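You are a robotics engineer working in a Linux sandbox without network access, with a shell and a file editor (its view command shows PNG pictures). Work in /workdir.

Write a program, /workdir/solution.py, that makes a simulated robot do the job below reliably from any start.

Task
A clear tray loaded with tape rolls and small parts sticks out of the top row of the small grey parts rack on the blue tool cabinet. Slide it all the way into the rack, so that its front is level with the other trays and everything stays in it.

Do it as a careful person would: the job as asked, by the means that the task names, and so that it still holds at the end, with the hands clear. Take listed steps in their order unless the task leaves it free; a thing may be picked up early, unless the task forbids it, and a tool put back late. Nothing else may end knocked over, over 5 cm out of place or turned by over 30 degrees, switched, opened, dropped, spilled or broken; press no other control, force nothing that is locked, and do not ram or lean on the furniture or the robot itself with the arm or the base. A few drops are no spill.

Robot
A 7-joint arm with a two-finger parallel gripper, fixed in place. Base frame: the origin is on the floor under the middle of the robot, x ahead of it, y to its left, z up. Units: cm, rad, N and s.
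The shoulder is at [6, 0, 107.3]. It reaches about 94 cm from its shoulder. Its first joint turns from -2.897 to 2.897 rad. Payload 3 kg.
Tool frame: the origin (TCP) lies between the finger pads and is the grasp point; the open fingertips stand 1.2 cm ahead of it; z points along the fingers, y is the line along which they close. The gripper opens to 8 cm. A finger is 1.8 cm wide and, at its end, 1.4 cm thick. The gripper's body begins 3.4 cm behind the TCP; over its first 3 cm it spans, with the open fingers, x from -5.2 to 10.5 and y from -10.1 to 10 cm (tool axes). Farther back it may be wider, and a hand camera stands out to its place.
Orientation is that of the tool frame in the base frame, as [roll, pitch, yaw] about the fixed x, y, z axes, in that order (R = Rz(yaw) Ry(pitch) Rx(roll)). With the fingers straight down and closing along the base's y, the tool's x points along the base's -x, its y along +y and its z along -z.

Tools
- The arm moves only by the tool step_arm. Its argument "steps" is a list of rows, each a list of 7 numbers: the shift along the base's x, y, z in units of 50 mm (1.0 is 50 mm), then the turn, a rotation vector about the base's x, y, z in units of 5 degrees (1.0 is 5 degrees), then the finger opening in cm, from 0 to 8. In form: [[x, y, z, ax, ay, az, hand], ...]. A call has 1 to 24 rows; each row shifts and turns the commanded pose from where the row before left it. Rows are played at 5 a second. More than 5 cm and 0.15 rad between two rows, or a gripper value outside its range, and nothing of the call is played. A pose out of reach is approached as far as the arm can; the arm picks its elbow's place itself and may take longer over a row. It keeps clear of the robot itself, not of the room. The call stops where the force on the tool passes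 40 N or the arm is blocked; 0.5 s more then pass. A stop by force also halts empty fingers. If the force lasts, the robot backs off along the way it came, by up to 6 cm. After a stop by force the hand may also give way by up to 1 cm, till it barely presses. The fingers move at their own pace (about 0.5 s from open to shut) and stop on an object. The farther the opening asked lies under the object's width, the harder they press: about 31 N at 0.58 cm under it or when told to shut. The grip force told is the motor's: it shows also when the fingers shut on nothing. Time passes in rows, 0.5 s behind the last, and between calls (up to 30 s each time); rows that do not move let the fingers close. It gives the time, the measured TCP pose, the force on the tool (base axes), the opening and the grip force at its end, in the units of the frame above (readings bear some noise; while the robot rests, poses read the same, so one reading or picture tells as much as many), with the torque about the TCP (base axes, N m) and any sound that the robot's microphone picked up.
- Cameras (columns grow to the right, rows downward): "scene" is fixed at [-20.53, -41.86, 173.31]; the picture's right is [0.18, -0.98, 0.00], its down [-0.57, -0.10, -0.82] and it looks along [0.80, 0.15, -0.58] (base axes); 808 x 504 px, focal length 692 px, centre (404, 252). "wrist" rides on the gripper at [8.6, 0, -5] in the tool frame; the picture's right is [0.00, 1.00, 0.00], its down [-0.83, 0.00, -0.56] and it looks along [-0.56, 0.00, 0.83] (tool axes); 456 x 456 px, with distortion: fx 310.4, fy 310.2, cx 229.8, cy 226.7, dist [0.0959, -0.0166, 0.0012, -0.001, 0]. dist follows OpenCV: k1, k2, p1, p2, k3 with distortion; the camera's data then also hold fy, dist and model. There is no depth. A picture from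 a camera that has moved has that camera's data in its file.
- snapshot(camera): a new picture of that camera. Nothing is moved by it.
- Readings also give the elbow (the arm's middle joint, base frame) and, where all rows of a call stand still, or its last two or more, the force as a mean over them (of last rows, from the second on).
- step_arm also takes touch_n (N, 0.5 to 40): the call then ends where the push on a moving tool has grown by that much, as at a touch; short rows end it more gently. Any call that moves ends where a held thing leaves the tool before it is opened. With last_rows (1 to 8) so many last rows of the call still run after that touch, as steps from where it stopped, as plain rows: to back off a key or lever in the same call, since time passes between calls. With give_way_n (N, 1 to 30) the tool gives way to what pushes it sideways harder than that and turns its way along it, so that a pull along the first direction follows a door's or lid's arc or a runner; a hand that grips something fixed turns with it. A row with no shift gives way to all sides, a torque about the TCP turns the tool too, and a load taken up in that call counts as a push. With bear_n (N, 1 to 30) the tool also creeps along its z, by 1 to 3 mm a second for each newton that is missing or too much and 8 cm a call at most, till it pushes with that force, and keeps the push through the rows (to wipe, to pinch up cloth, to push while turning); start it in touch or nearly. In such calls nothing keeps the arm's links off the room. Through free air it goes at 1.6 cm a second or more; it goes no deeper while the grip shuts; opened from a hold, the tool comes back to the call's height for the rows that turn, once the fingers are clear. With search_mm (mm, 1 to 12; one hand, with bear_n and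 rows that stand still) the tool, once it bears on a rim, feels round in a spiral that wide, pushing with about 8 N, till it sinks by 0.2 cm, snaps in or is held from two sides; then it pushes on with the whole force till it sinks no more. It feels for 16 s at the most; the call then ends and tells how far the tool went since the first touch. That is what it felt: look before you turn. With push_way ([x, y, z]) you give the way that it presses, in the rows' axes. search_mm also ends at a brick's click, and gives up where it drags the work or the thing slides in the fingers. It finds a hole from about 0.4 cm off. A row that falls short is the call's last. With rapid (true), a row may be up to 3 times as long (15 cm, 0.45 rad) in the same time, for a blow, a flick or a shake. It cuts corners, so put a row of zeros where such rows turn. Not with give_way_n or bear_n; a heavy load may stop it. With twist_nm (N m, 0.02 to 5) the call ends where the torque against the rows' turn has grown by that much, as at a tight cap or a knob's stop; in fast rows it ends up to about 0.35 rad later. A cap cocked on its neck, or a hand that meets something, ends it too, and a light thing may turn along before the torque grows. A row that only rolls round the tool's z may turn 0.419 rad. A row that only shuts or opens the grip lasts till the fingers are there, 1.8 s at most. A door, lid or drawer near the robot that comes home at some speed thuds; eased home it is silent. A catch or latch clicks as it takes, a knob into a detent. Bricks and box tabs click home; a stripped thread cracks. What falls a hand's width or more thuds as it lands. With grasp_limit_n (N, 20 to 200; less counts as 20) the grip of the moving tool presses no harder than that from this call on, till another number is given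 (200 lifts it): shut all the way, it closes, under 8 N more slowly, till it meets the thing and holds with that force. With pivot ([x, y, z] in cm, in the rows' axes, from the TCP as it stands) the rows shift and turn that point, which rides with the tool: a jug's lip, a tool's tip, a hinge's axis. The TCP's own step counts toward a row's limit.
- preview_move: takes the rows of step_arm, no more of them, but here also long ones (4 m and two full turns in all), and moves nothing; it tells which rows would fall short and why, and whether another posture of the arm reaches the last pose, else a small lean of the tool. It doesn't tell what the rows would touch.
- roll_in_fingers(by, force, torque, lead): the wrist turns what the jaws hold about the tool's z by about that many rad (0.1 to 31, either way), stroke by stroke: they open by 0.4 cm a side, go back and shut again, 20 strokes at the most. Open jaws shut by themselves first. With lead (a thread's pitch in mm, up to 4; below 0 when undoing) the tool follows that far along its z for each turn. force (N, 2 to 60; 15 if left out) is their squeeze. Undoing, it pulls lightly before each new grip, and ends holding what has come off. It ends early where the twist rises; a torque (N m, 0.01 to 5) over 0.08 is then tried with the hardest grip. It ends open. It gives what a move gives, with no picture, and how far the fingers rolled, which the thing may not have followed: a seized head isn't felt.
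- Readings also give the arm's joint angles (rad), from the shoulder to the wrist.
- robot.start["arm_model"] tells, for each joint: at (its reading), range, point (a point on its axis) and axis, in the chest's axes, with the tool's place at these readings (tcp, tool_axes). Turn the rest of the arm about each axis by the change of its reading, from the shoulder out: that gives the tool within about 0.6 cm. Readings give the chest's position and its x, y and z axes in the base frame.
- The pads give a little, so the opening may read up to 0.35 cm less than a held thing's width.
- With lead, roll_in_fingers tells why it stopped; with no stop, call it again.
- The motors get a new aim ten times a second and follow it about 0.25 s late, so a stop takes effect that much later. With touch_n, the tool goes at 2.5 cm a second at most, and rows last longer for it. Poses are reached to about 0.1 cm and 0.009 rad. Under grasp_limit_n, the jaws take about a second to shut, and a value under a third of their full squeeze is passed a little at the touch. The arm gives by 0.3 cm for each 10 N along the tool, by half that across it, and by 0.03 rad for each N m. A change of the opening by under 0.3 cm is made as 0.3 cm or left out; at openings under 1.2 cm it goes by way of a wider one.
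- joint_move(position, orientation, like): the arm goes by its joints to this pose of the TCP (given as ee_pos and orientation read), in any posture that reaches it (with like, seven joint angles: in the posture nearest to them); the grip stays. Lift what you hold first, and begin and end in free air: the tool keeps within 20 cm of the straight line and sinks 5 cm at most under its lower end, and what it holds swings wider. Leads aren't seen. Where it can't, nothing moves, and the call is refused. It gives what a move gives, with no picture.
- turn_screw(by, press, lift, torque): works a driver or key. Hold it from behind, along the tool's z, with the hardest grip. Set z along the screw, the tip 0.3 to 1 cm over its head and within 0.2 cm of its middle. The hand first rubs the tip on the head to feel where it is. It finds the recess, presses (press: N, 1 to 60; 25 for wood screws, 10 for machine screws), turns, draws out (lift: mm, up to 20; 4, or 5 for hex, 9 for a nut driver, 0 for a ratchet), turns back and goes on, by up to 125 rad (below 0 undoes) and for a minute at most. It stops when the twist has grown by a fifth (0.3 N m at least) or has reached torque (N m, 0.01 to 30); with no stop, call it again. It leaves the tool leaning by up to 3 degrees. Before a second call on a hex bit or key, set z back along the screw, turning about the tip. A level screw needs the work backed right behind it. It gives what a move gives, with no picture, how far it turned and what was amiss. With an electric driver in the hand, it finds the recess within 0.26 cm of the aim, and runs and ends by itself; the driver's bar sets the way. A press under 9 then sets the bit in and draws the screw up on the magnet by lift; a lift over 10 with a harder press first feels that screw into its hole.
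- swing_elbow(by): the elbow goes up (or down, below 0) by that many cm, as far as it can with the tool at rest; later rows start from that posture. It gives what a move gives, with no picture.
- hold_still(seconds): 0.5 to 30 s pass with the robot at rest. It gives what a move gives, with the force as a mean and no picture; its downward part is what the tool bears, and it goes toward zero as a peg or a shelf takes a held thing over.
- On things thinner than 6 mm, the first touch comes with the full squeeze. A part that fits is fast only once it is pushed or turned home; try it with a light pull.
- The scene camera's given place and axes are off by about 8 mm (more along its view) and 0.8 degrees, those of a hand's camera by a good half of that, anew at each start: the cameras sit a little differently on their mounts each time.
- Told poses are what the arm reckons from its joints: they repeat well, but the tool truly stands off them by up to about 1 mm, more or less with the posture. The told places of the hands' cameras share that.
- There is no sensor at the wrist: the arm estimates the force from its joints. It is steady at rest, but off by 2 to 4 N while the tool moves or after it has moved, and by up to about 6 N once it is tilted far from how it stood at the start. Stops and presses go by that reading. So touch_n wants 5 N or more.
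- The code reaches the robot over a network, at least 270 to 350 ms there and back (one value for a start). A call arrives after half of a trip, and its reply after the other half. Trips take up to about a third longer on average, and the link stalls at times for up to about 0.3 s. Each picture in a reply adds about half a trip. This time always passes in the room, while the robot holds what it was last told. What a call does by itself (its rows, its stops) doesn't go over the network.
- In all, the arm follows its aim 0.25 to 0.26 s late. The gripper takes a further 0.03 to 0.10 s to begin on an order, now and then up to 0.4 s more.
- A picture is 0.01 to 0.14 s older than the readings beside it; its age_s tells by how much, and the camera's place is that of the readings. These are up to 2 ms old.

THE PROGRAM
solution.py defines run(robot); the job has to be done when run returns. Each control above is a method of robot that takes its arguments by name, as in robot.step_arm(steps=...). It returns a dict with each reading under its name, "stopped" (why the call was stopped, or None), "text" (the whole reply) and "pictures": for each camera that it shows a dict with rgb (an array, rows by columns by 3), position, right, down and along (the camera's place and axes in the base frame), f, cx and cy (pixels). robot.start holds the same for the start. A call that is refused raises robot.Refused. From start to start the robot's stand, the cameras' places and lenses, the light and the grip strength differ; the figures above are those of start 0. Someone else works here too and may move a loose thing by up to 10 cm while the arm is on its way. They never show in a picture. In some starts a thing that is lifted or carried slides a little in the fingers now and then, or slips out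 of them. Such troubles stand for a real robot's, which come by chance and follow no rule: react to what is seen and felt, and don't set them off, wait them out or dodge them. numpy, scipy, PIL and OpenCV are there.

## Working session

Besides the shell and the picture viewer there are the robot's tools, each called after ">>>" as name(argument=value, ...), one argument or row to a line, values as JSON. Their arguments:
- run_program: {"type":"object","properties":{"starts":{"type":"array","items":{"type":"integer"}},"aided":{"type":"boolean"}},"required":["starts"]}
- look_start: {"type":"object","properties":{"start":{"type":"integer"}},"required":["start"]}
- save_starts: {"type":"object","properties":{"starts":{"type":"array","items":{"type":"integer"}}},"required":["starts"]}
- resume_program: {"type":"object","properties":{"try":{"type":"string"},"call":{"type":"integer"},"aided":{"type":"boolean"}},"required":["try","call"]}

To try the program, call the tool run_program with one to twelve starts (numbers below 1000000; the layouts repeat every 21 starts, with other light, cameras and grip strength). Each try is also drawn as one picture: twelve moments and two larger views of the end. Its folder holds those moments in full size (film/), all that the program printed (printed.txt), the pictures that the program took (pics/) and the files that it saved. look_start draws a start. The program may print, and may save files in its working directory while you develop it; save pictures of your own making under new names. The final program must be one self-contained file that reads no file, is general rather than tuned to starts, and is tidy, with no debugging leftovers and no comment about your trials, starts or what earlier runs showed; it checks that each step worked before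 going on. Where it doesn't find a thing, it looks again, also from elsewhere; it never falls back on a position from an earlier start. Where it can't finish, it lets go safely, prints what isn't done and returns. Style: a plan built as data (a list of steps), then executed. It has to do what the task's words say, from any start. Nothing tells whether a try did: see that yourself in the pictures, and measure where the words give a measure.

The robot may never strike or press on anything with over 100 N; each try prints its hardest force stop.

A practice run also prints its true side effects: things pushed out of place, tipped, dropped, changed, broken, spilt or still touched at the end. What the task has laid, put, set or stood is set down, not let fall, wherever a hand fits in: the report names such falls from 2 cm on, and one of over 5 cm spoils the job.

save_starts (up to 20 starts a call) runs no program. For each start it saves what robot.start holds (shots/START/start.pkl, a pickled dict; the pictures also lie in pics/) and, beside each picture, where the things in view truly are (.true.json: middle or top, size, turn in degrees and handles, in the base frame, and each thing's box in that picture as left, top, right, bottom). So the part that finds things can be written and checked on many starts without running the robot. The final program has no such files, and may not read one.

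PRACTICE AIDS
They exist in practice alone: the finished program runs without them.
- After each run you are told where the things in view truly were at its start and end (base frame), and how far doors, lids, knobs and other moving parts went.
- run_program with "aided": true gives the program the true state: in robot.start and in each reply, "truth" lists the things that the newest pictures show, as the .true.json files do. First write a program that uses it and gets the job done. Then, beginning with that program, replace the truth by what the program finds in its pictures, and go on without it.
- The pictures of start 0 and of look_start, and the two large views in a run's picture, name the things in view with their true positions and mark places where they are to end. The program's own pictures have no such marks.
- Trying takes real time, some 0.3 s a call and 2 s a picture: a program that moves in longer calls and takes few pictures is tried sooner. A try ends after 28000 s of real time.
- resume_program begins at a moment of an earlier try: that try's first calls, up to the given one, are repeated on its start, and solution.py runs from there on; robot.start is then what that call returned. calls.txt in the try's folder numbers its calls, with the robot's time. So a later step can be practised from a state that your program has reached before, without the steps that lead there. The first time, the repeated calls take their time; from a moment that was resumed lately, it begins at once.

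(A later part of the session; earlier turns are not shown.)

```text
truly, parts that move: top right parts cabinet drawer slides from 0 (shut) to 125 (open) mm: 120 at the start, -0 to 120 on the way, -0 at the end; top left parts cabinet drawer slides from 0 (shut) to 125 (open) mm: 0 at the start, 0 to 0 on the way, 0 at the end; middle left parts cabinet drawer slides from 0 (shut) to 125 (open) mm: 0 at the start, 0 to 0 on the way, 0 at the end; top middle parts cabinet drawer slides from 0 (shut) to 125 (open) mm: 0 at the start, 0 to 0 on the way, 0 at the end; middle middle parts cabinet drawer slides from 0 (shut) to 125 (open) mm: 0 at the start, 0 to 0 on the way, 0 at the end; bottom left parts cabinet drawer slides from 0 (shut) to 125 (open) mm: 0 at the start, 0 to 0 on the way, 0 at the end; middle right parts cabinet drawer slides from 0 (shut) to 125 (open) mm: 0 at the start, 0 to 0 on the way, 0 at the end; bottom right parts cabinet drawer slides from 0 (shut) to 125 (open) mm: 0 at the start, 0 to 0 on the way, 0 at the end
start t 0.0 [-26.   48.4 132.1] [ 1.22  0.83  1.86  1.14 -0.93  2.06 -3.64] elbow [  6.  23. 130.] None 
step t 2.0 [-25.9  48.3 136. ] [ 1.57  1.06  2.3   0.88 -1.56  2.43 -3.64] elbow [ -0.  25. 128.] None REACH
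joint t 8.2 [  7.7  36.  144. ] [ 1.52 -0.35  0.    1.45  0.    2.05 -0.  ] elbow [  6.  -3. 140.] None 
step t 10.8 [ 11.6  33.8 135.2] [ 1.49 -0.84 -0.06  2.2  -0.02  1.36 -0.08] elbow [  5. -18. 134.] None 
Done: find the tray.
Done: measure the tray.
Done: line up the fingertips.
step t 37.1 [ 12.1  56.6 123.8] [ 2.19 -0.43 -0.69  2.28 -0.42  0.44  0.18] elbow [ 14.  -3. 139.] stopped in row 14: the force on the tool changed by as much as was asked; the commanded pose now lies on the row's line, as far along as the tool got 
Done: push the tray home.
Done: draw the hand back.
Done: check that the tray is level.
Done: check that it is still loaded.
The tray is in, 0.00 cm from the plane of the other fronts.

start 3067: the program ran to its end; ended at 47 s after 19 calls; force stops 0; side effects: none; picture: runs/020_start3067/film.png
truly, at the start (base frame, cm): top right parts cabinet drawer middle [11.9, 53.5, 119.2], slid to 12.0 (shut 0.0, open 12.5); top left parts cabinet drawer middle [-13.9, 65.5, 119.2], slid to 0.0 (shut 0.0, open 12.5); string nut middle [-10.5, 63.4, 116.8], turned -2.0 degrees; middle left parts cabinet drawer middle [-13.9, 65.5, 109.5], slid to 0.0 (shut 0.0, open 12.5); top middle parts cabinet drawer middle [-1.0, 65.5, 119.2], slid to 0.0 (shut 0.0, open 12.5); insulating tape middle [10.1, 49.7, 117.5], turned 0.0 degrees; string pack middle [-12.2, 38.5, 98.0], turned 9.0 degrees; strap button middle [8.5, 54.3, 117.2], turned -5.0 degrees; string pack middle [-12.6, 38.5, 97.2], turned 2.0 degrees; control knob middle [8.4, 57.7, 117.2], turned 0.0 degrees; string pack middle [-13.0, 38.5, 96.4], turned -5.0 degrees; strap button middle [11.9, 53.2, 117.2], turned 11.0 degrees; middle middle parts cabinet drawer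 middle [-1.0, 65.5, 109.5], slid to 0.0 (shut 0.0, open 12.5); control knob middle [11.9, 57.7, 117.2], turned 0.0 degrees; insulating tape middle [15.1, 49.1, 117.6], turned 0.0 degrees; bottom left parts cabinet drawer middle [-13.9, 65.5, 99.8], slid to 0.0 (shut 0.0, open 12.5)
truly, at the end (base frame, cm): top right parts cabinet drawer middle [11.9, 65.5, 119.2], slid to -0.0 (shut 0.0, open 12.5); insulating tape middle [15.1, 61.0, 117.6], turned 0.0 degrees; insulating tape middle [10.1, 61.6, 117.5], turned 0.0 degrees; strap button middle [8.5, 66.3, 117.2], turned -5.0 degrees; top middle parts cabinet drawer middle [-1.0, 65.5, 119.2], slid to 0.0 (shut 0.0, open 12.5); control knob middle [11.9, 69.6, 117.2], turned 0.0 degrees; control knob middle [8.4, 69.6, 117.2], turned 0.0 degrees; control knob middle [15.4, 69.6, 117.2], turned 0.0 degrees; middle right parts cabinet drawer middle [11.9, 65.5, 109.5], slid to 0.0 (shut 0.0, open 12.5); bridge saddle middle [15.3, 63.7, 107.1], turned 0.0 degrees; bridge saddle middle [11.9, 66.6, 107.1], turned -11.0 degrees; middle middle parts cabinet drawer middle [-1.0, 65.5, 109.5], slid to 0.0 (shut 0.0, open 12.5); polishing cloth middle [9.2, 43.3, 96.1], its own corners [[-0.6, 32.8, 96.2], [19.1, 33.2, 96.1], [18.7, 53.1, 96.1], [-1.0, 52.6, 96.2]], 100% lying open; top left parts cabinet drawer middle [-13.9, 65.5, 119.2], slid to 0.0 (shut 0.0, open 12.5); bottom right parts cabinet drawer middle [11.9, 65.5, 99.8], slid to 0.0 (shut 0.0, open 12.5); fret wire middle [8.5, 62.6, 97.3], turned 13.0 degrees
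truly, parts that move: top right parts cabinet drawer slides from 0 (shut) to 125 (open) mm: 120 at the start, -0 to 120 on the way, -0 at the end; top left parts cabinet drawer slides from 0 (shut) to 125 (open) mm: 0 at the start, 0 to 0 on the way, 0 at the end; middle left parts cabinet drawer slides from 0 (shut) to 125 (open) mm: 0 at the start, 0 to 0 on the way, 0 at the end; top middle parts cabinet drawer slides from 0 (shut) to 125 (open) mm: 0 at the start, 0 to 0 on the way, 0 at the end; middle middle parts cabinet drawer slides from 0 (shut) to 125 (open) mm: 0 at the start, 0 to 0 on the way, 0 at the end; bottom left parts cabinet drawer slides from 0 (shut) to 125 (open) mm: 0 at the start, 0 to 0 on the way, 0 at the end; middle right parts cabinet drawer slides from 0 (shut) to 125 (open) mm: 0 at the start, 0 to 0 on the way, 0 at the end; bottom right parts cabinet drawer slides from 0 (shut) to 125 (open) mm: 0 at the start, 0 to 0 on the way, 0 at the end
start t 0.0 [-21.1  41.8 132. ] [ 1.04  1.08  2.24  1.48 -1.02  2.2  -3.4 ] elbow [ 13.  25. 127.] None 
step t 3.5 [-21.1  41.8 140. ] [ 1.51  1.11  2.55  1.06 -1.53  2.62 -3.44] elbow [  3.  26. 127.] None 
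joint t 9.5 [  8.2  35.9 144. ] [ 1.52 -0.35 -0.01  1.45 -0.    2.05 -0.  ] elbow [  6.  -3. 140.] None 
step t 12.0 [ 11.9  33.7 135.2] [ 1.5  -0.84 -0.07  2.2  -0.03  1.36 -0.07] elbow [  5. -18. 134.] None 
Done: find the tray.
Done: measure the tray.
Done: line up the fingertips.
step t 38.7 [ 12.2  56.6 123.1] [ 1.9  -0.36 -0.42  2.32 -0.16  0.38 -0.  ] elbow [ 10.  -3. 140.] stopped in row 13: the force on the tool changed by as much as was asked; the commanded pose now lies on the row's line, as far along as the tool got 
Done: push the tray home.
Done: draw the hand back.
Done: check that the tray is level.
Done: check that it is still loaded.
The tray is in, 0.02 cm from the plane of the other fronts.

start 3088: the program ran to its end; ended at 58 s after 26 calls; force stops 0; side effects: none; picture: runs/020_start3088/film.png
truly, at the start (base frame, cm): top right parts cabinet drawer middle [11.9, 53.5, 119.2], slid to 12.0 (shut 0.0, open 12.5); top left parts cabinet drawer middle [-13.9, 65.5, 119.2], slid to 0.0 (shut 0.0, open 12.5); string nut middle [-13.9, 63.2, 116.8], turned 10.0 degrees; string nut middle [-10.5, 63.4, 116.8], turned -2.0 degrees; middle left parts cabinet drawer middle [-13.9, 65.5, 109.5], slid to 0.0 (shut 0.0, open 12.5); top middle parts cabinet drawer middle [-1.0, 65.5, 119.2], slid to 0.0 (shut 0.0, open 12.5); middle middle parts cabinet drawer middle [-1.0, 65.5, 109.5], slid to 0.0 (shut 0.0, open 12.5); strap button middle [8.5, 54.3, 117.2], turned -5.0 degrees; control knob middle [8.4, 57.7, 117.2], turned 0.0 degrees; bottom left parts cabinet drawer middle [-13.9, 65.5, 99.8], slid to 0.0 (shut 0.0, open 12.5); insulating tape middle [10.1, 49.7, 117.5], turned 0.0 degrees; string pack middle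 [-12.2, 38.5, 98.0], turned 9.0 degrees; string pack middle [-12.6, 38.5, 97.2], turned 2.0 degrees; strap button middle [11.9, 53.2, 117.2], turned 11.0 degrees; string pack middle [-13.0, 38.5, 96.4], turned -5.0 degrees; control knob middle [11.9, 57.7, 117.2], turned 0.0 degrees
truly, at the end (base frame, cm): top right parts cabinet drawer middle [11.9, 65.5, 119.2], slid to -0.0 (shut 0.0, open 12.5); insulating tape middle [15.1, 61.0, 117.6], turned 0.0 degrees; insulating tape middle [10.1, 61.6, 117.5], turned 0.0 degrees; strap button middle [8.5, 66.2, 117.2], turned -5.0 degrees; top middle parts cabinet drawer middle [-1.0, 65.5, 119.2], slid to 0.0 (shut 0.0, open 12.5); control knob middle [11.9, 69.5, 117.2], turned 0.0 degrees; control knob middle [8.4, 69.5, 117.2], turned 0.0 degrees; control knob middle [15.4, 69.5, 117.2], turned 0.0 degrees; middle right parts cabinet drawer middle [11.9, 65.5, 109.5], slid to 0.0 (shut 0.0, open 12.5); bridge saddle middle [15.3, 63.7, 107.1], turned 0.0 degrees; middle middle parts cabinet drawer middle [-1.0, 65.5, 109.5], slid to 0.0 (shut 0.0, open 12.5); bridge saddle middle [11.9, 66.6, 107.1], turned -11.0 degrees; polishing cloth middle [9.2, 43.3, 96.1], its own corners [[-0.6, 32.8, 96.2], [19.1, 33.2, 96.1], [18.7, 53.1, 96.1], [-1.0, 52.6, 96.2]], 100% lying open; string nut middle [-13.9, 63.2, 116.8], turned 10.0 degrees; top left parts cabinet drawer middle [-13.9, 65.5, 119.2], slid to 0.0 (shut 0.0, open 12.5); bottom right parts cabinet drawer middle [11.9, 65.5, 99.8], slid to 0.0 (shut 0.0, open 12.5)
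truly, parts that move: top right parts cabinet drawer slides from 0 (shut) to 125 (open) mm: 120 at the start, -0 to 120 on the way, -0 at the end; top left parts cabinet drawer slides from 0 (shut) to 125 (open) mm: 0 at the start, 0 to 0 on the way, 0 at the end; middle left parts cabinet drawer slides from 0 (shut) to 125 (open) mm: 0 at the start, 0 to 0 on the way, 0 at the end; top middle parts cabinet drawer slides from 0 (shut) to 125 (open) mm: 0 at the start, 0 to 0 on the way, 0 at the end; middle middle parts cabinet drawer slides from 0 (shut) to 125 (open) mm: 0 at the start, 0 to 0 on the way, 0 at the end; bottom left parts cabinet drawer slides from 0 (shut) to 125 (open) mm: 0 at the start, 0 to 0 on the way, 0 at the end; kitchen scale tare button slides from 0 (shut) to 2 (open) mm: -0 at the start, -0 to -0 on the way, -0 at the end; middle right parts cabinet drawer slides from 0 (shut) to 125 (open) mm: 0 at the start, 0 to 0 on the way, 0 at the end
start t 0.0 [-24.1  50.5 132.1] [ 1.3   0.99  2.04  1.08 -1.19  2.2  -3.64] elbow [  5.  25. 128.] None 
step t 1.6 [-24.   50.5 133.7] [ 1.49  1.14  2.33  0.98 -1.57  2.41 -3.64] elbow [  2.  27. 126.] None REACH
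joint t 7.5 [ 15.8  34.6 144. ] [ 1.24 -0.35  0.04  1.45  0.02  2.05 -0.02] elbow [  5.  -3. 140.] None 
step t 10.2 [ 19.5  32.9 135.2] [ 1.23 -0.8  -0.04  2.18  0.01  1.35 -0.1 ] elbow [  1. -16. 135.] None 
joint t 19.6 [  8.2  36.  144. ] [ 1.52 -0.35 -0.    1.45 -0.    2.04  0.  ] elbow [  6.  -3. 140.] None 
Done: find the tray.
Done: measure the tray.
Done: line up the fingertips.
step t 49.8 [ 12.   56.6 123.8] [ 2.28 -0.46 -0.76  2.28 -0.5   0.46  0.23] elbow [ 16.  -3. 138.] stopped in row 17: the force on the tool changed by as much as was asked; the commanded pose now lies on the row's line, as far along as the tool got 
Done: push the tray home.
Done: draw the hand back.
Done: check that the tray is level.
Done: check that it is still loaded.
The tray is in, 0.04 cm from the plane of the other fronts.

start 3100: the program ran to its end; ended at 46 s after 19 calls; force stops 0; side effects: none; picture: runs/020_start3100/film.png
truly, at the start (base frame, cm): top right parts cabinet drawer middle [11.9, 53.5, 119.2], slid to 12.0 (shut 0.0, open 12.5); insulating tape middle [10.1, 49.7, 117.5], turned 0.0 degrees; strap button middle [8.5, 54.3, 117.2], turned -5.0 degrees; strap button middle [11.9, 53.2, 117.2], turned 11.0 degrees; control knob middle [8.4, 57.7, 117.2], turned 0.0 degrees; insulating tape middle [15.1, 49.1, 117.6], turned 0.0 degrees; top middle parts cabinet drawer middle [-1.0, 65.5, 119.2], slid to 0.0 (shut 0.0, open 12.5); top left parts cabinet drawer middle [-13.9, 65.5, 119.2], slid to 0.0 (shut 0.0, open 12.5); control knob middle [11.9, 57.7, 117.2], turned 0.0 degrees; strap button middle [15.3, 53.5, 117.2], turned 1.0 degrees; control knob middle [15.4, 57.7, 117.2], turned 0.0 degrees; middle middle parts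 cabinet drawer middle [-1.0, 65.5, 109.5], slid to 0.0 (shut 0.0, open 12.5); middle left parts cabinet drawer middle [-13.9, 65.5, 109.5], slid to 0.0 (shut 0.0, open 12.5); string pack middle [-12.2, 38.5, 98.0], turned 9.0 degrees; string pack middle [-12.6, 38.5, 97.2], turned 2.0 degrees; string pack middle [-13.0, 38.5, 96.4], turned -5.0 degrees
truly, at the end (base frame, cm): top right parts cabinet drawer middle [11.9, 65.5, 119.2], slid to -0.0 (shut 0.0, open 12.5); insulating tape middle [15.1, 60.9, 117.6], turned 0.0 degrees; insulating tape middle [10.1, 61.5, 117.5], turned 0.0 degrees; top middle parts cabinet drawer middle [-1.0, 65.5, 119.2], slid to 0.0 (shut 0.0, open 12.5); control knob middle [11.9, 69.5, 117.2], turned 0.0 degrees; control knob middle [8.4, 69.5, 117.2], turned 0.0 degrees; control knob middle [15.4, 69.5, 117.2], turned 0.0 degrees; middle right parts cabinet drawer middle [11.9, 65.5, 109.5], slid to 0.0 (shut 0.0, open 12.5); bridge saddle middle [15.3, 63.7, 107.1], turned 0.0 degrees; middle middle parts cabinet drawer middle [-1.0, 65.5, 109.5], slid to 0.0 (shut 0.0, open 12.5); bridge saddle middle [11.9, 66.6, 107.1], turned -11.0 degrees; polishing cloth middle [9.2, 43.3, 96.1], its own corners [[-0.6, 32.8, 96.2], [19.1, 33.2, 96.1], [18.7, 53.1, 96.1], [-1.0, 52.6, 96.2]], 100% lying open; top left parts cabinet drawer middle [-13.9, 65.5, 119.2], slid to 0.0 (shut 0.0, open 12.5); bottom right parts cabinet drawer middle [11.9, 65.5, 99.8], slid to 0.0 (shut 0.0, open 12.5); fret wire middle [8.5, 62.6, 97.3], turned 13.0 degrees; fret wire middle [15.3, 62.8, 97.3], turned -8.0 degrees
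truly, parts that move: top right parts cabinet drawer slides from 0 (shut) to 125 (open) mm: 120 at the start, -0 to 120 on the way, -0 at the end; top middle parts cabinet drawer slides from 0 (shut) to 125 (open) mm: 0 at the start, 0 to 0 on the way, 0 at the end; top left parts cabinet drawer slides from 0 (shut) to 125 (open) mm: 0 at the start, 0 to 0 on the way, 0 at the end; middle middle parts cabinet drawer slides from 0 (shut) to 125 (open) mm: 0 at the start, 0 to 0 on the way, 0 at the end; middle left parts cabinet drawer slides from 0 (shut) to 125 (open) mm: 0 at the start, 0 to 0 on the way, 0 at the end; middle right parts cabinet drawer slides from 0 (shut) to 125 (open) mm: 0 at the start, 0 to 0 on the way, 0 at the end; kitchen scale tare button slides from 0 (shut) to 2 (open) mm: -0 at the start, -0 to -0 on the way, -0 at the end; bottom right parts cabinet drawer slides from 0 (shut) to 125 (open) mm: 0 at the start, 0 to 0 on the way, 0 at the end
start t 0.0 [ -6.8  40.  135.1] [ 0.66  1.09  2.4   1.6  -0.9   2.27 -3.56] elbow [ 23.  20. 127.] None 
step t 2.3 [ -6.8  39.9 140. ] [ 0.71  0.96  2.39  1.39 -0.88  2.33 -3.63] elbow [ 19.  19. 130.] None 
joint t 8.2 [  9.7  35.8 144. ] [ 1.4  -0.35  0.04  1.45  0.02  2.05 -0.02] elbow [  5.  -3. 140.] None 
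step t 10.8 [ 13.4  33.6 135.2] [ 1.43 -0.84 -0.06  2.2  -0.    1.36 -0.09] elbow [  4. -18. 135.] None 
Done: find the tray.
Done: measure the tray.
Done: line up the fingertips.
step t 37.8 [ 11.8  56.6 123.8] [ 2.44 -0.53 -0.89  2.26 -0.71  0.5   0.38] elbow [ 19.  -3. 137.] stopped in row 18: the force on the tool changed by as much as was asked; the commanded pose now lies on the row's line, as far along as the tool got 
Done: push the tray home.
Done: draw the hand back.
Done: check that the tray is level.
Done: check that it is still loaded.
The tray is in, 0.01 cm from the plane of the other fronts.

start 3070: the program ran to its end; ended at 119 s after 68 calls; force stops 0; side effects: none; picture: runs/020_start3070/film.png
truly, at the start (base frame, cm): top right parts cabinet drawer middle [11.9, 53.5, 119.2], slid to 12.0 (shut 0.0, open 12.5); insulating tape middle [10.1, 49.7, 117.5], turned 0.0 degrees; strap button middle [8.5, 54.3, 117.2], turned -5.0 degrees; insulating tape middle [15.1, 49.1, 117.6], turned 0.0 degrees; strap button middle [11.9, 53.2, 117.2], turned 11.0 degrees; control knob middle [8.4, 57.7, 117.2], turned 0.0 degrees; strap button middle [15.3, 53.5, 117.2], turned 1.0 degrees; control knob middle [11.9, 57.7, 117.2], turned 0.0 degrees; top middle parts cabinet drawer middle [-1.0, 65.5, 119.2], slid to 0.0 (shut 0.0, open 12.5); control knob middle [15.4, 57.7, 117.2], turned 0.0 degrees; top left parts cabinet drawer middle [-13.9, 65.5, 119.2], slid to 0.0 (shut 0.0, open 12.5); string pack middle [-12.2, 38.5, 98.0], turned 9.0 degrees; string pack middle [-12.6, 38.5, 97.2], turned 2.0 degrees; string pack middle [-13.0, 38.5, 96.4], turned -5.0 degrees; middle middle parts cabinet drawer middle [-1.0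, 65.5, 109.5], slid to 0.0 (shut 0.0, open 12.5); polishing cloth middle [9.2, 43.3, 96.1], its own corners [[-0.6, 32.8, 96.2], [19.1, 33.2, 96.1], [18.7, 53.1, 96.1], [-1.0, 52.6, 96.2]], 100% lying open
truly, at the end (base frame, cm): top right parts cabinet drawer middle [11.9, 53.5, 119.2], slid to 12.0 (shut 0.0, open 12.5)
truly, parts that move: top right parts cabinet drawer slides from 0 (shut) to 125 (open) mm: 120 at the start, 120 to 120 on the way, 120 at the end; top middle parts cabinet drawer slides from 0 (shut) to 125 (open) mm: 0 at the start, 0 to 0 on the way, 0 at the end; top left parts cabinet drawer slides from 0 (shut) to 125 (open) mm: 0 at the start, 0 to 0 on the way, 0 at the end; middle middle parts cabinet drawer slides from 0 (shut) to 125 (open) mm: 0 at the start, 0 to 0 on the way, 0 at the end; kitchen scale tare button slides from 0 (shut) to 2 (open) mm: -0 at the start, -0 to -0 on the way, -0 at the end; middle right parts cabinet drawer slides from 0 (shut) to 125 (open) mm: 0 at the start, 0 to 0 on the way, 0 at the end
start t 0.0 [ -5.4  33.1 137. ] [-1.49 -1.45 -0.02  1.47 -1.06  3.12 -2.55] elbow [  3.  30. 119.] None 
step t 2.0 [ -5.4  33.2 140. ] [-1.55 -1.35 -0.06  1.37 -1.19  3.08 -2.75] elbow [  5.  29. 122.] None 
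step t 3.4 [ -5.4  33.2 140. ] [-1.57 -1.35 -0.07  1.38 -1.19  3.07 -2.77] elbow [  5.  29. 122.] None 
joint t 10.8 [ 21.7  32.4 144. ] [ 1.07 -0.35  0.03  1.44  0.01  2.05 -0.01] elbow [  4.  -3. 140.] None 
joint t 22.8 [ 31.8  25.1 144. ] [ 0.78 -0.35 -0.    1.45 -0.    2.04  0.  ] elbow [  4.  -2. 140.] None 
joint t 34.8 [ 36.7  18.8 144. ] [ 0.52 -0.35  0.02  1.45  0.    2.04 -0.  ] elbow [  3.  -2. 140.] None 
joint t 48.0 [ 38.4  15.6 144. ] [ 0.45 -0.35  0.    1.45 -0.    2.04  0.  ] elbow [  3.  -1. 140.] None 
joint t 62.2 [ 38.9  14.6 144. ] [ 0.41 -0.36  0.    1.45  0.    2.04  0.  ] elbow [  3.  -1. 140.] None 
joint t 73.7 [ 41.7   4.7 144. ] [ 0.13 -0.35 -0.    1.45  0.    2.04  0.  ] elbow [  3.  -0. 140.] None 
joint t 86.7 [ 39.9  12.3 144. ] [ 0.33 -0.35  0.01  1.45  0.01  2.05 -0.  ] elbow [  3.  -1. 140.] None 
joint t 99.2 [ 38.4  15.8 143.9] [ 0.42 -0.35  0.02  1.45  0.01  2.04 -0.01] elbow [  3.  -1. 140.] None 
joint t 111.3 [ 41.    8.6 144. ] [ 0.25 -0.35 -0.    1.45  0.    2.04  0.  ] elbow [  3.  -1. 140.] None 
Failed to find the tray: no tray was seen.
Not done: find the tray; measure the tray; line up the fingertips; push the tray home; draw the hand back; check that the tray is level; check that it is still loaded.

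start 3081: the program ran to its end; ended at 111 s after 68 calls; force stops 0; side effects: none; picture: runs/020_start3081/film.png
truly, at the start (base frame, cm): top right parts cabinet drawer middle [11.9, 53.5, 119.2], slid to 12.0 (shut 0.0, open 12.5); insulating tape middle [10.1, 49.7, 117.5], turned 0.0 degrees; strap button middle [8.5, 54.3, 117.2], turned -5.0 degrees; insulating tape middle [15.1, 49.1, 117.6], turned 0.0 degrees; strap button middle [11.9, 53.2, 117.2], turned 11.0 degrees; control knob middle [8.4, 57.7, 117.2], turned 0.0 degrees; strap button middle [15.3, 53.5, 117.2], turned 1.0 degrees; control knob middle [11.9, 57.7, 117.2], turned 0.0 degrees; top middle parts cabinet drawer middle [-1.0, 65.5, 119.2], slid to 0.0 (shut 0.0, open 12.5); top left parts cabinet drawer middle [-13.9, 65.5, 119.2], slid to 0.0 (shut 0.0, open 12.5); control knob middle [15.4, 57.7, 117.2], turned 0.0 degrees; string pack middle [-12.2, 38.5, 98.0], turned 9.0 degrees; string pack middle [-12.6, 38.5, 97.2], turned 2.0 degrees; string pack middle [-13.0, 38.5, 96.4], turned -5.0 degrees; middle middle parts cabinet drawer middle [-1.0, 65.5, 109.5], slid to 0.0 (shut 0.0, open 12.5); polishing cloth middle [9.2, 43.3, 96.1], its own corners [[-0.6, 32.8, 96.2], [19.1, 33.2, 96.1], [18.7, 53.1, 96.1], [-1.0, 52.6, 96.2]], 100% lying open
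truly, at the end (base frame, cm): top right parts cabinet drawer middle [11.9, 53.5, 119.2], slid to 12.0 (shut 0.0, open 12.5); kitchen scale middle [32.0, 46.0, 96.9], turned 0.0 degrees
truly, parts that move: top right parts cabinet drawer slides from 0 (shut) to 125 (open) mm: 120 at the start, 120 to 120 on the way, 120 at the end; top middle parts cabinet drawer slides from 0 (shut) to 125 (open) mm: 0 at the start, 0 to 0 on the way, 0 at the end; top left parts cabinet drawer slides from 0 (shut) to 125 (open) mm: 0 at the start, 0 to 0 on the way, 0 at the end; middle middle parts cabinet drawer slides from 0 (shut) to 125 (open) mm: 0 at the start, 0 to 0 on the way, 0 at the end; kitchen scale tare button slides from 0 (shut) to 2 (open) mm: -0 at the start, -0 to -0 on the way, -0 at the end; middle right parts cabinet drawer slides from 0 (shut) to 125 (open) mm: 0 at the start, 0 to 0 on the way, 0 at the end
start t 0.0 [ -5.5  33.1 137.1] [-1.49 -1.45 -0.02  1.46 -1.07  3.12 -2.56] elbow [  3.  30. 119.] None 
step t 1.8 [ -5.4  33.1 139.9] [-1.52 -1.35 -0.03  1.36 -1.18  3.11 -2.71] elbow [  4.  29. 122.] None 
step t 3.1 [ -5.5  33.1 140.1] [-1.54 -1.35 -0.05  1.36 -1.19  3.09 -2.74] elbow [  5.  29. 122.] None 
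joint t 11.4 [ 21.5  32.6 144. ] [ 1.08 -0.35  0.03  1.44  0.02  2.05 -0.02] elbow [  4.  -3. 140.] None 
joint t 22.2 [ 36.  20. 144.] [ 0.59 -0.35 -0.    1.45  0.    2.05  0.  ] elbow [  3.  -2. 140.] None 
joint t 34.4 [ 40.1  11.6 144. ] [ 0.32 -0.35  0.    1.45  0.    2.04 -0.  ] elbow [  3.  -1. 140.] None 
joint t 46.5 [ 38.5  15.6 144. ] [ 0.39 -0.35  0.04  1.45  0.01  2.04 -0.02] elbow [  3.  -1. 140.] None 
joint t 58.5 [ 39.2  14.  144. ] [ 0.39 -0.36  0.01  1.45  0.    2.04 -0.  ] elbow [  3.  -1. 140.] None 
joint t 69.4 [ 38.   16.6 144. ] [ 0.43 -0.35  0.04  1.44  0.01  2.05 -0.01] elbow [  3.  -1. 140.] None 
joint t 81.8 [ 31.6  25.3 144. ] [ 0.78 -0.35  0.    1.45 -0.    2.05  0.  ] elbow [  4.  -2. 140.] None 
joint t 93.3 [ 37.5  17.5 144. ] [ 0.49 -0.35  0.01  1.45  0.    2.04 -0.  ] elbow [  3.  -2. 140.] None 
joint t 104.3 [ 37.2  17.8 144. ] [ 0.46 -0.36  0.04  1.45  0.01  2.04 -0.02] elbow [  3.  -1. 140.] None 
Failed to find the tray: no tray was seen.
Not done: find the tray; measure the tray; line up the fingertips; push the tray home; draw the hand back; check that the tray is level; check that it is still loaded.

start 3136: the program ran to its end; ended at 53 s after 20 calls; force stops 0; side effects: none; picture: runs/020_start3136/film.png
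truly, at the start (base frame, cm): top right parts cabinet drawer middle [11.9, 53.5, 119.2], slid to 12.0 (shut 0.0, open 12.5); insulating tape middle [10.1, 49.7, 117.5], turned 0.0 degrees; strap button middle [8.5, 54.3, 117.2], turned -5.0 degrees; insulating tape middle [15.1, 49.1, 117.6], turned 0.0 degrees; strap button middle [11.9, 53.2, 117.2], turned 11.0 degrees; control knob middle [8.4, 57.7, 117.2], turned 0.0 degrees; strap button middle [15.3, 53.5, 117.2], turned 1.0 degrees; control knob middle [11.9, 57.7, 117.2], turned 0.0 degrees; top middle parts cabinet drawer middle [-1.0, 65.5, 119.2], slid to 0.0 (shut 0.0, open 12.5); control knob middle [15.4, 57.7, 117.2], turned 0.0 degrees; string pack middle [-12.2, 38.5, 98.0], turned 9.0 degrees; string pack middle [-12.6, 38.5, 97.2], turned 2.0 degrees; middle middle parts cabinet drawer middle [-1.0, 65.5, 109.5], slid to 0.0 (shut 0.0, open 12.5); string pack middle [-13.0, 38.5, 96.4], turned -5.0 degrees
truly, at the end (base frame, cm): top right parts cabinet drawer middle [11.9, 65.5, 119.2], slid to -0.0 (shut 0.0, open 12.5); insulating tape middle [15.1, 60.8, 117.6], turned 0.0 degrees; insulating tape middle [10.1, 61.4, 117.5], turned 0.0 degrees; strap button middle [11.9, 65.0, 117.2], turned 11.0 degrees; strap button middle [8.5, 66.1, 117.2], turned -5.0 degrees; top middle parts cabinet drawer middle [-1.0, 65.5, 119.2], slid to 0.0 (shut 0.0, open 12.5); control knob middle [11.9, 69.4, 117.2], turned 0.0 degrees; control knob middle [8.4, 69.4, 117.2], turned 0.0 degrees; control knob middle [15.4, 69.4, 117.2], turned 0.0 degrees; middle right parts cabinet drawer middle [11.9, 65.5, 109.5], slid to 0.0 (shut 0.0, open 12.5); bridge saddle middle [15.3, 63.7, 107.1], turned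 0.0 degrees; middle middle parts cabinet drawer middle [-1.0, 65.5, 109.5], slid to 0.0 (shut 0.0, open 12.5); bridge saddle middle [11.9, 66.6, 107.1], turned -11.0 degrees; polishing cloth middle [9.2, 43.3, 96.1], its own corners [[-0.6, 32.8, 96.2], [19.1, 33.2, 96.1], [18.7, 53.1, 96.1], [-1.0, 52.6, 96.2]], 100% lying open; top left parts cabinet drawer middle [-13.9, 65.5, 119.2], slid to 0.0 (shut 0.0, open 12.5); bottom right parts cabinet drawer middle [11.9, 65.5, 99.8], slid to 0.0 (shut 0.0, open 12.5)
truly, parts that move: top right parts cabinet drawer slides from 0 (shut) to 125 (open) mm: 120 at the start, -0 to 120 on the way, -0 at the end; top middle parts cabinet drawer slides from 0 (shut) to 125 (open) mm: 0 at the start, 0 to 0 on the way, 0 at the end; middle middle parts cabinet drawer slides from 0 (shut) to 125 (open) mm: 0 at the start, 0 to 0 on the way, 0 at the end; middle right parts cabinet drawer slides from 0 (shut) to 125 (open) mm: 0 at the start, 0 to 0 on the way, 0 at the end; top left parts cabinet drawer slides from 0 (shut) to 125 (open) mm: 0 at the start, 0 to 0 on the way, 0 at the end; bottom right parts cabinet drawer slides from 0 (shut) to 125 (open) mm: 0 at the start, 0 to 0 on the way, 0 at the end
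start t 0.0 [ -4.   33.4 139.1] [-1.54 -1.38 -0.02  1.39 -1.13  3.12 -2.67] elbow [  5.  30. 121.] None 
step t 1.8 [ -4.   33.3 140. ] [-1.55 -1.35 -0.03  1.36 -1.17  3.11 -2.73] elbow [  5.  29. 122.] None 
joint t 12.3 [  7.2  36.  144. ] [ 1.49 -0.35  0.03  1.45  0.01  2.05 -0.01] elbow [  6.  -3. 140.] None 
step t 15.3 [ 11.2  36.7 135.3] [ 1.74 -0.78 -0.19  2.16 -0.15  1.33  0.04] elbow [ 10. -16. 135.] None 
Done: find the tray.
Done: measure the tray.
Done: line up the fingertips.
step t 44.4 [ 12.1  56.6 124.5] [ 2.57 -0.63 -0.97  2.23 -0.86  0.6   0.46] elbow [ 22.  -2. 136.] stopped in row 20: the force on the tool changed by as much as was asked; the commanded pose now lies on the row's line, as far along as the tool got 
Done: push the tray home.
Done: draw the hand back.
Done: check that the tray is level.
Done: check that it is still loaded.
The tray is in, 0.00 cm from the plane of the other fronts.

start 3238: the program ran to its end; ended at 50 s after 19 calls; force stops 0; side effects: none; picture: runs/020_start3238/film.png
truly, at the start (base frame, cm): top right parts cabinet drawer middle [11.9, 53.5, 119.2], slid to 12.0 (shut 0.0, open 12.5); string nut middle [-13.9, 63.2, 116.8], turned 10.0 degrees; top left parts cabinet drawer middle [-13.9, 65.5, 119.2], slid to 0.0 (shut 0.0, open 12.5); top middle parts cabinet drawer middle [-1.0, 65.5, 119.2], slid to 0.0 (shut 0.0, open 12.5); insulating tape middle [10.1, 49.7, 117.5], turned 0.0 degrees; strap button middle [8.5, 54.3, 117.2], turned -5.0 degrees; control knob middle [8.4, 57.7, 117.2], turned 0.0 degrees; strap button middle [11.9, 53.2, 117.2], turned 11.0 degrees; middle left parts cabinet drawer middle [-13.9, 65.5, 109.5], slid to 0.0 (shut 0.0, open 12.5); control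 knob middle [11.9, 57.7, 117.2], turned 0.0 degrees; insulating tape middle [15.1, 49.1, 117.6], turned 0.0 degrees; strap button middle [15.3, 53.5, 117.2], turned 1.0 degrees; middle middle parts cabinet drawer middle [-1.0, 65.5, 109.5], slid to 0.0 (shut 0.0, open 12.5); control knob middle [15.4, 57.7, 117.2], turned 0.0 degrees; string pack middle [-12.2, 38.5, 98.0], turned 9.0 degrees; string pack middle [-12.6, 38.5, 97.2], turned 2.0 degrees
truly, at the end (base frame, cm): top right parts cabinet drawer middle [11.9, 65.5, 119.2], slid to -0.0 (shut 0.0, open 12.5); insulating tape middle [15.1, 61.1, 117.6], turned 0.0 degrees; insulating tape middle [10.1, 61.7, 117.5], turned 0.0 degrees; top middle parts cabinet drawer middle [-1.0, 65.5, 119.2], slid to 0.0 (shut 0.0, open 12.5); control knob middle [11.9, 69.6, 117.2], turned 0.0 degrees; control knob middle [8.4, 69.6, 117.2], turned 0.0 degrees; control knob middle [15.4, 69.6, 117.2], turned 0.0 degrees; middle right parts cabinet drawer middle [11.9, 65.5, 109.5], slid to 0.0 (shut 0.0, open 12.5); bridge saddle middle [15.3, 63.7, 107.1], turned 0.0 degrees; string nut middle [-10.5, 63.4, 116.8], turned -2.0 degrees; middle middle parts cabinet drawer middle [-1.0, 65.5, 109.5], slid to 0.0 (shut 0.0, open 12.5); bridge saddle middle [11.9, 66.6, 107.1], turned -11.0 degrees; polishing cloth middle [9.2, 43.3, 96.1], its own corners [[-0.6, 32.8, 96.2], [19.1, 33.2, 96.1], [18.7, 53.1, 96.1], [-1.0, 52.6, 96.2]], 100% lying open; string nut middle [-13.9, 63.2, 116.8], turned 10.0 degrees; top left parts cabinet drawer middle [-13.9, 65.5, 119.2], slid to 0.0 (shut 0.0, open 12.5); bottom right parts cabinet drawer middle [11.9, 65.5, 99.8], slid to 0.0 (shut 0.0, open 12.5)
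truly, parts that move: top right parts cabinet drawer slides from 0 (shut) to 125 (open) mm: 120 at the start, -0 to 120 on the way, -0 at the end; top left parts cabinet drawer slides from 0 (shut) to 125 (open) mm: 0 at the start, 0 to 0 on the way, 0 at the end; top middle parts cabinet drawer slides from 0 (shut) to 125 (open) mm: 0 at the start, 0 to 0 on the way, 0 at the end; middle left parts cabinet drawer slides from 0 (shut) to 125 (open) mm: 0 at the start, 0 to 0 on the way, 0 at the end; middle middle parts cabinet drawer slides from 0 (shut) to 125 (open) mm: 0 at the start, 0 to 0 on the way, 0 at the end; middle right parts cabinet drawer slides from 0 (shut) to 125 (open) mm: 0 at the start, 0 to 0 on the way, 0 at the end; kitchen scale tare button slides from 0 (shut) to 2 (open) mm: -0 at the start, -0 to -0 on the way, -0 at the end; bottom right parts cabinet drawer slides from 0 (shut) to 125 (open) mm: 0 at the start, 0 to 0 on the way, 0 at the end
start t 0.0 [-11.4  45.8 132.1] [ 0.82  1.09  2.26  1.5  -1.02  2.21 -3.6 ] elbow [ 19.  23. 127.] None 
step t 2.8 [-11.4  45.8 140. ] [ 1.17  1.06  2.44  1.11 -1.33  2.52 -3.64] elbow [ 11.  25. 128.] None 
joint t 11.0 [  9.6  35.8 144. ] [ 1.5  -0.35 -0.02  1.45 -0.01  2.05  0.  ] elbow [  6.  -3. 140.] None 
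step t 13.5 [ 13.4  33.4 135.2] [ 1.49 -0.84 -0.09  2.2  -0.04  1.37 -0.05] elbow [  5. -18. 134.] None 
Done: find the tray.
Done: measure the tray.
Done: line up the fingertips.
step t 41.4 [ 12.1  56.5 123.9] [ 2.11 -0.41 -0.62  2.3  -0.34  0.4   0.11] elbow [ 13.  -3. 139.] stopped in row 21: the force on the tool changed by as much as was asked; the commanded pose now lies on the row's line, as far along as the tool got 
Done: push the tray home.
Done: draw the hand back.
Done: check that the tray is level.
Done: check that it is still loaded.
The tray is in, 0.00 cm from the plane of the other fronts.

start 3154: the program ran to its end; ended at 46 s after 19 calls; force stops 0; side effects: none; picture: runs/020_start3154/film.png
truly, at the start (base frame, cm): top right parts cabinet drawer middle [11.9, 53.5, 119.2], slid to 12.0 (shut 0.0, open 12.5); insulating tape middle [10.1, 49.7, 117.5], turned 0.0 degrees; strap button middle [8.5, 54.3, 117.2], turned -5.0 degrees; strap button middle [11.9, 53.2, 117.2], turned 11.0 degrees; insulating tape middle [15.1, 49.1, 117.6], turned 0.0 degrees; control knob middle [8.4, 57.7, 117.2], turned 0.0 degrees; strap button middle [15.3, 53.5, 117.2], turned 1.0 degrees; top middle parts cabinet drawer middle [-1.0, 65.5, 119.2], slid to 0.0 (shut 0.0, open 12.5); control knob middle [11.9, 57.7, 117.2], turned 0.0 degrees; top left parts cabinet drawer middle [-13.9, 65.5, 119.2], slid to 0.0 (shut 0.0, open 12.5); control knob middle [15.4, 57.7, 117.2], turned 0.0 degrees; middle middle parts cabinet drawer middle [-1.0, 65.5, 109.5], slid to 0.0 (shut 0.0, open 12.5); middle left parts cabinet drawer middle [-13.9, 65.5, 109.5], slid to 0.0 (shut 0.0, open 12.5); string pack middle [-12.2, 38.5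, 98.0], turned 9.0 degrees; string pack middle [-12.6, 38.5, 97.2], turned 2.0 degrees; middle right parts cabinet drawer middle [11.9, 65.5, 109.5], slid to 0.0 (shut 0.0, open 12.5)
truly, at the end (base frame, cm): top right parts cabinet drawer middle [11.9, 65.5, 119.2], slid to -0.0 (shut 0.0, open 12.5); insulating tape middle [15.1, 61.1, 117.6], turned 0.0 degrees; insulating tape middle [10.1, 61.7, 117.5], turned 0.0 degrees; strap button middle [11.9, 65.2, 117.2], turned 11.0 degrees; top middle parts cabinet drawer middle [-1.0, 65.5, 119.2], slid to 0.0 (shut 0.0, open 12.5); control knob middle [11.9, 69.7, 117.2], turned 0.0 degrees; control knob middle [8.4, 69.7, 117.2], turned 0.0 degrees; control knob middle [15.4, 69.7, 117.2], turned 0.0 degrees; middle right parts cabinet drawer middle [11.9, 65.5, 109.5], slid to 0.0 (shut 0.0, open 12.5); bridge saddle middle [15.3, 63.7, 107.1], turned 0.0 degrees; middle middle parts cabinet drawer middle [-1.0, 65.5, 109.5], slid to 0.0 (shut 0.0, open 12.5); bridge saddle middle [11.9, 66.6, 107.1], turned -11.0 degrees; polishing cloth middle [9.2, 43.3, 96.1], its own corners [[-0.6, 32.8, 96.2], [19.1, 33.2, 96.1], [18.7, 53.1, 96.1], [-1.0, 52.6, 96.2]], 100% lying open; top left parts cabinet drawer middle [-13.9, 65.5, 119.2], slid to 0.0 (shut 0.0, open 12.5); bottom right parts cabinet drawer middle [11.9, 65.5, 99.8], slid to 0.0 (shut 0.0, open 12.5); fret wire middle [8.5, 62.6, 97.3], turned 13.0 degrees
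truly, parts that move: top right parts cabinet drawer slides from 0 (shut) to 125 (open) mm: 120 at the start, -0 to 120 on the way, -0 at the end; top middle parts cabinet drawer slides from 0 (shut) to 125 (open) mm: 0 at the start, 0 to 0 on the way, 0 at the end; top left parts cabinet drawer slides from 0 (shut) to 125 (open) mm: 0 at the start, 0 to 0 on the way, 0 at the end; middle middle parts cabinet drawer slides from 0 (shut) to 125 (open) mm: 0 at the start, 0 to 0 on the way, 0 at the end; middle left parts cabinet drawer slides from 0 (shut) to 125 (open) mm: 0 at the start, 0 to 0 on the way, 0 at the end; middle right parts cabinet drawer slides from 0 (shut) to 125 (open) mm: 0 at the start, 0 to 0 on the way, 0 at the end; kitchen scale tare button slides from 0 (shut) to 2 (open) mm: -0 at the start, -0 to -0 on the way, -0 at the end; bottom right parts cabinet drawer slides from 0 (shut) to 125 (open) mm: 0 at the start, 0 to 0 on the way, 0 at the end
start t 0.0 [ -4.9  39.7 137.8] [ 0.66  1.05  2.43  1.51 -0.9   2.33 -3.6 ] elbow [ 22.  19. 128.] None 
step t 1.9 [ -4.8  39.7 140. ] [ 0.68  0.99  2.42  1.41 -0.89  2.36 -3.64] elbow [ 21.  19. 130.] None 
joint t 10.2 [  9.4  35.9 144. ] [ 1.52 -0.35 -0.02  1.45 -0.01  2.05  0.01] elbow [  6.  -3. 140.] None 
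step t 12.6 [ 13.1  33.3 135.2] [ 1.5  -0.85 -0.09  2.21 -0.04  1.36 -0.05] elbow [  5. -18. 134.] None 
Done: find the tray.
Done: measure the tray.
Done: line up the fingertips.
step t 38.3 [ 12.3  56.6 123.8] [ 2.39 -0.51 -0.86  2.26 -0.67  0.49  0.37] elbow [ 18.  -3. 138.] stopped in row 16: the force on the tool changed by as much as was asked; the commanded pose now lies on the row's line, as far along as the tool got 
Done: push the tray home.
Done: draw the hand back.
Done: check that the tray is level.
Done: check that it is still loaded.
The tray is in, 0.04 cm from the plane of the other fronts.

start 3228: the program ran to its end; ended at 43 s after 19 calls; force stops 0; side effects: none; picture: runs/020_start3228/film.png
truly, at the start (base frame, cm): top right parts cabinet drawer middle [11.9, 53.5, 119.2], slid to 12.0 (shut 0.0, open 12.5); insulating tape middle [10.1, 49.7, 117.5], turned 0.0 degrees; strap button middle [8.5, 54.3, 117.2], turned -5.0 degrees; top middle parts cabinet drawer middle [-1.0, 65.5, 119.2], slid to 0.0 (shut 0.0, open 12.5); control knob middle [8.4, 57.7, 117.2], turned 0.0 degrees; strap button middle [11.9, 53.2, 117.2], turned 11.0 degrees; string nut middle [-10.5, 63.4, 116.8], turned -2.0 degrees; control knob middle [11.9, 57.7, 117.2], turned 0.0 degrees; top left parts cabinet drawer middle [-13.9, 65.5, 119.2], slid to 0.0 (shut 0.0, open 12.5); insulating tape middle [15.1, 49.1, 117.6], turned 0.0 degrees; strap button middle [15.3, 53.5, 117.2], turned 1.0 degrees; control knob middle [15.4, 57.7, 117.2], turned 0.0 degrees; middle middle parts cabinet drawer middle [-1.0, 65.5, 109.5], slid to 0.0 (shut 0.0, open 12.5); middle left parts cabinet drawer middle [-13.9, 65.5, 109.5], slid to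 0.0 (shut 0.0, open 12.5); middle right parts cabinet drawer middle [11.9, 65.5, 109.5], slid to 0.0 (shut 0.0, open 12.5); string pack middle [-12.2, 38.5, 98.0], turned 9.0 degrees
truly, at the end (base frame, cm): top right parts cabinet drawer middle [11.9, 65.5, 119.2], slid to -0.0 (shut 0.0, open 12.5); insulating tape middle [15.1, 60.9, 117.6], turned 0.0 degrees; insulating tape middle [10.1, 61.4, 117.5], turned 0.0 degrees; strap button middle [8.5, 66.2, 117.2], turned -5.0 degrees; top middle parts cabinet drawer middle [-1.0, 65.5, 119.2], slid to 0.0 (shut 0.0, open 12.5); control knob middle [11.9, 69.4, 117.2], turned 0.0 degrees; control knob middle [8.4, 69.4, 117.2], turned 0.0 degrees; control knob middle [15.4, 69.4, 117.2], turned 0.0 degrees; middle right parts cabinet drawer middle [11.9, 65.5, 109.5], slid to 0.0 (shut 0.0, open 12.5); bridge saddle middle [15.3, 63.7, 107.1], turned 0.0 degrees; middle middle parts cabinet drawer middle [-1.0, 65.5, 109.5], slid to 0.0 (shut 0.0, open 12.5); bridge saddle middle [11.9, 66.6, 107.1], turned -11.0 degrees; polishing cloth middle [9.2, 43.3, 96.1], its own corners [[-0.6, 32.8, 96.2], [19.1, 33.2, 96.1], [18.7, 53.1, 96.1], [-1.0, 52.6, 96.2]], 100% lying open; top left parts cabinet drawer middle [-13.9, 65.5, 119.2], slid to 0.0 (shut 0.0, open 12.5); bottom right parts cabinet drawer middle [11.9, 65.5, 99.8], slid to 0.0 (shut 0.0, open 12.5); fret wire middle [8.5, 62.6, 97.3], turned 13.0 degrees
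truly, parts that move: top right parts cabinet drawer slides from 0 (shut) to 125 (open) mm: 120 at the start, -0 to 120 on the way, -0 at the end; top middle parts cabinet drawer slides from 0 (shut) to 125 (open) mm: 0 at the start, 0 to 0 on the way, 0 at the end; top left parts cabinet drawer slides from 0 (shut) to 125 (open) mm: 0 at the start, 0 to 0 on the way, 0 at the end; middle middle parts cabinet drawer slides from 0 (shut) to 125 (open) mm: 0 at the start, 0 to 0 on the way, 0 at the end; middle left parts cabinet drawer slides from 0 (shut) to 125 (open) mm: 0 at the start, 0 to 0 on the way, 0 at the end; middle right parts cabinet drawer slides from 0 (shut) to 125 (open) mm: 0 at the start, 0 to 0 on the way, 0 at the end; bottom right parts cabinet drawer slides from 0 (shut) to 125 (open) mm: 0 at the start, 0 to 0 on the way, 0 at the end
start t 0.0 [ -3.6  48.4 134.5] [ 2.61 -0.17 -0.74  1.5  -0.12  1.77  1.86] elbow [  8.   5. 140.] None 
step t 1.5 [ -3.6  48.4 134.5] [ 2.61 -0.17 -0.74  1.5  -0.12  1.77  1.86] elbow [  8.   5. 140.] None REACH
joint t 5.0 [  9.   35.8 144. ] [ 1.52 -0.36 -0.02  1.45 -0.01  2.04  0.01] elbow [  6.  -3. 140.] None 
step t 7.5 [ 12.7  33.5 135.2] [ 1.5  -0.84 -0.08  2.2  -0.04  1.37 -0.06] elbow [  5. -18. 135.] None 
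Done: find the tray.
Done: measure the tray.
Done: line up the fingertips.
step t 35.1 [ 12.1  56.6 123.7] [ 2.3  -0.47 -0.79  2.28 -0.55  0.45  0.26] elbow [ 16.  -3. 138.] stopped in row 19: the force on the tool changed by as much as was asked; the commanded pose now lies on the row's line, as far along as the tool got 
Done: push the tray home.
Done: draw the hand back.
Done: check that the tray is level.
Done: check that it is still loaded.
The tray is in, 0.02 cm from the plane of the other fronts.
```

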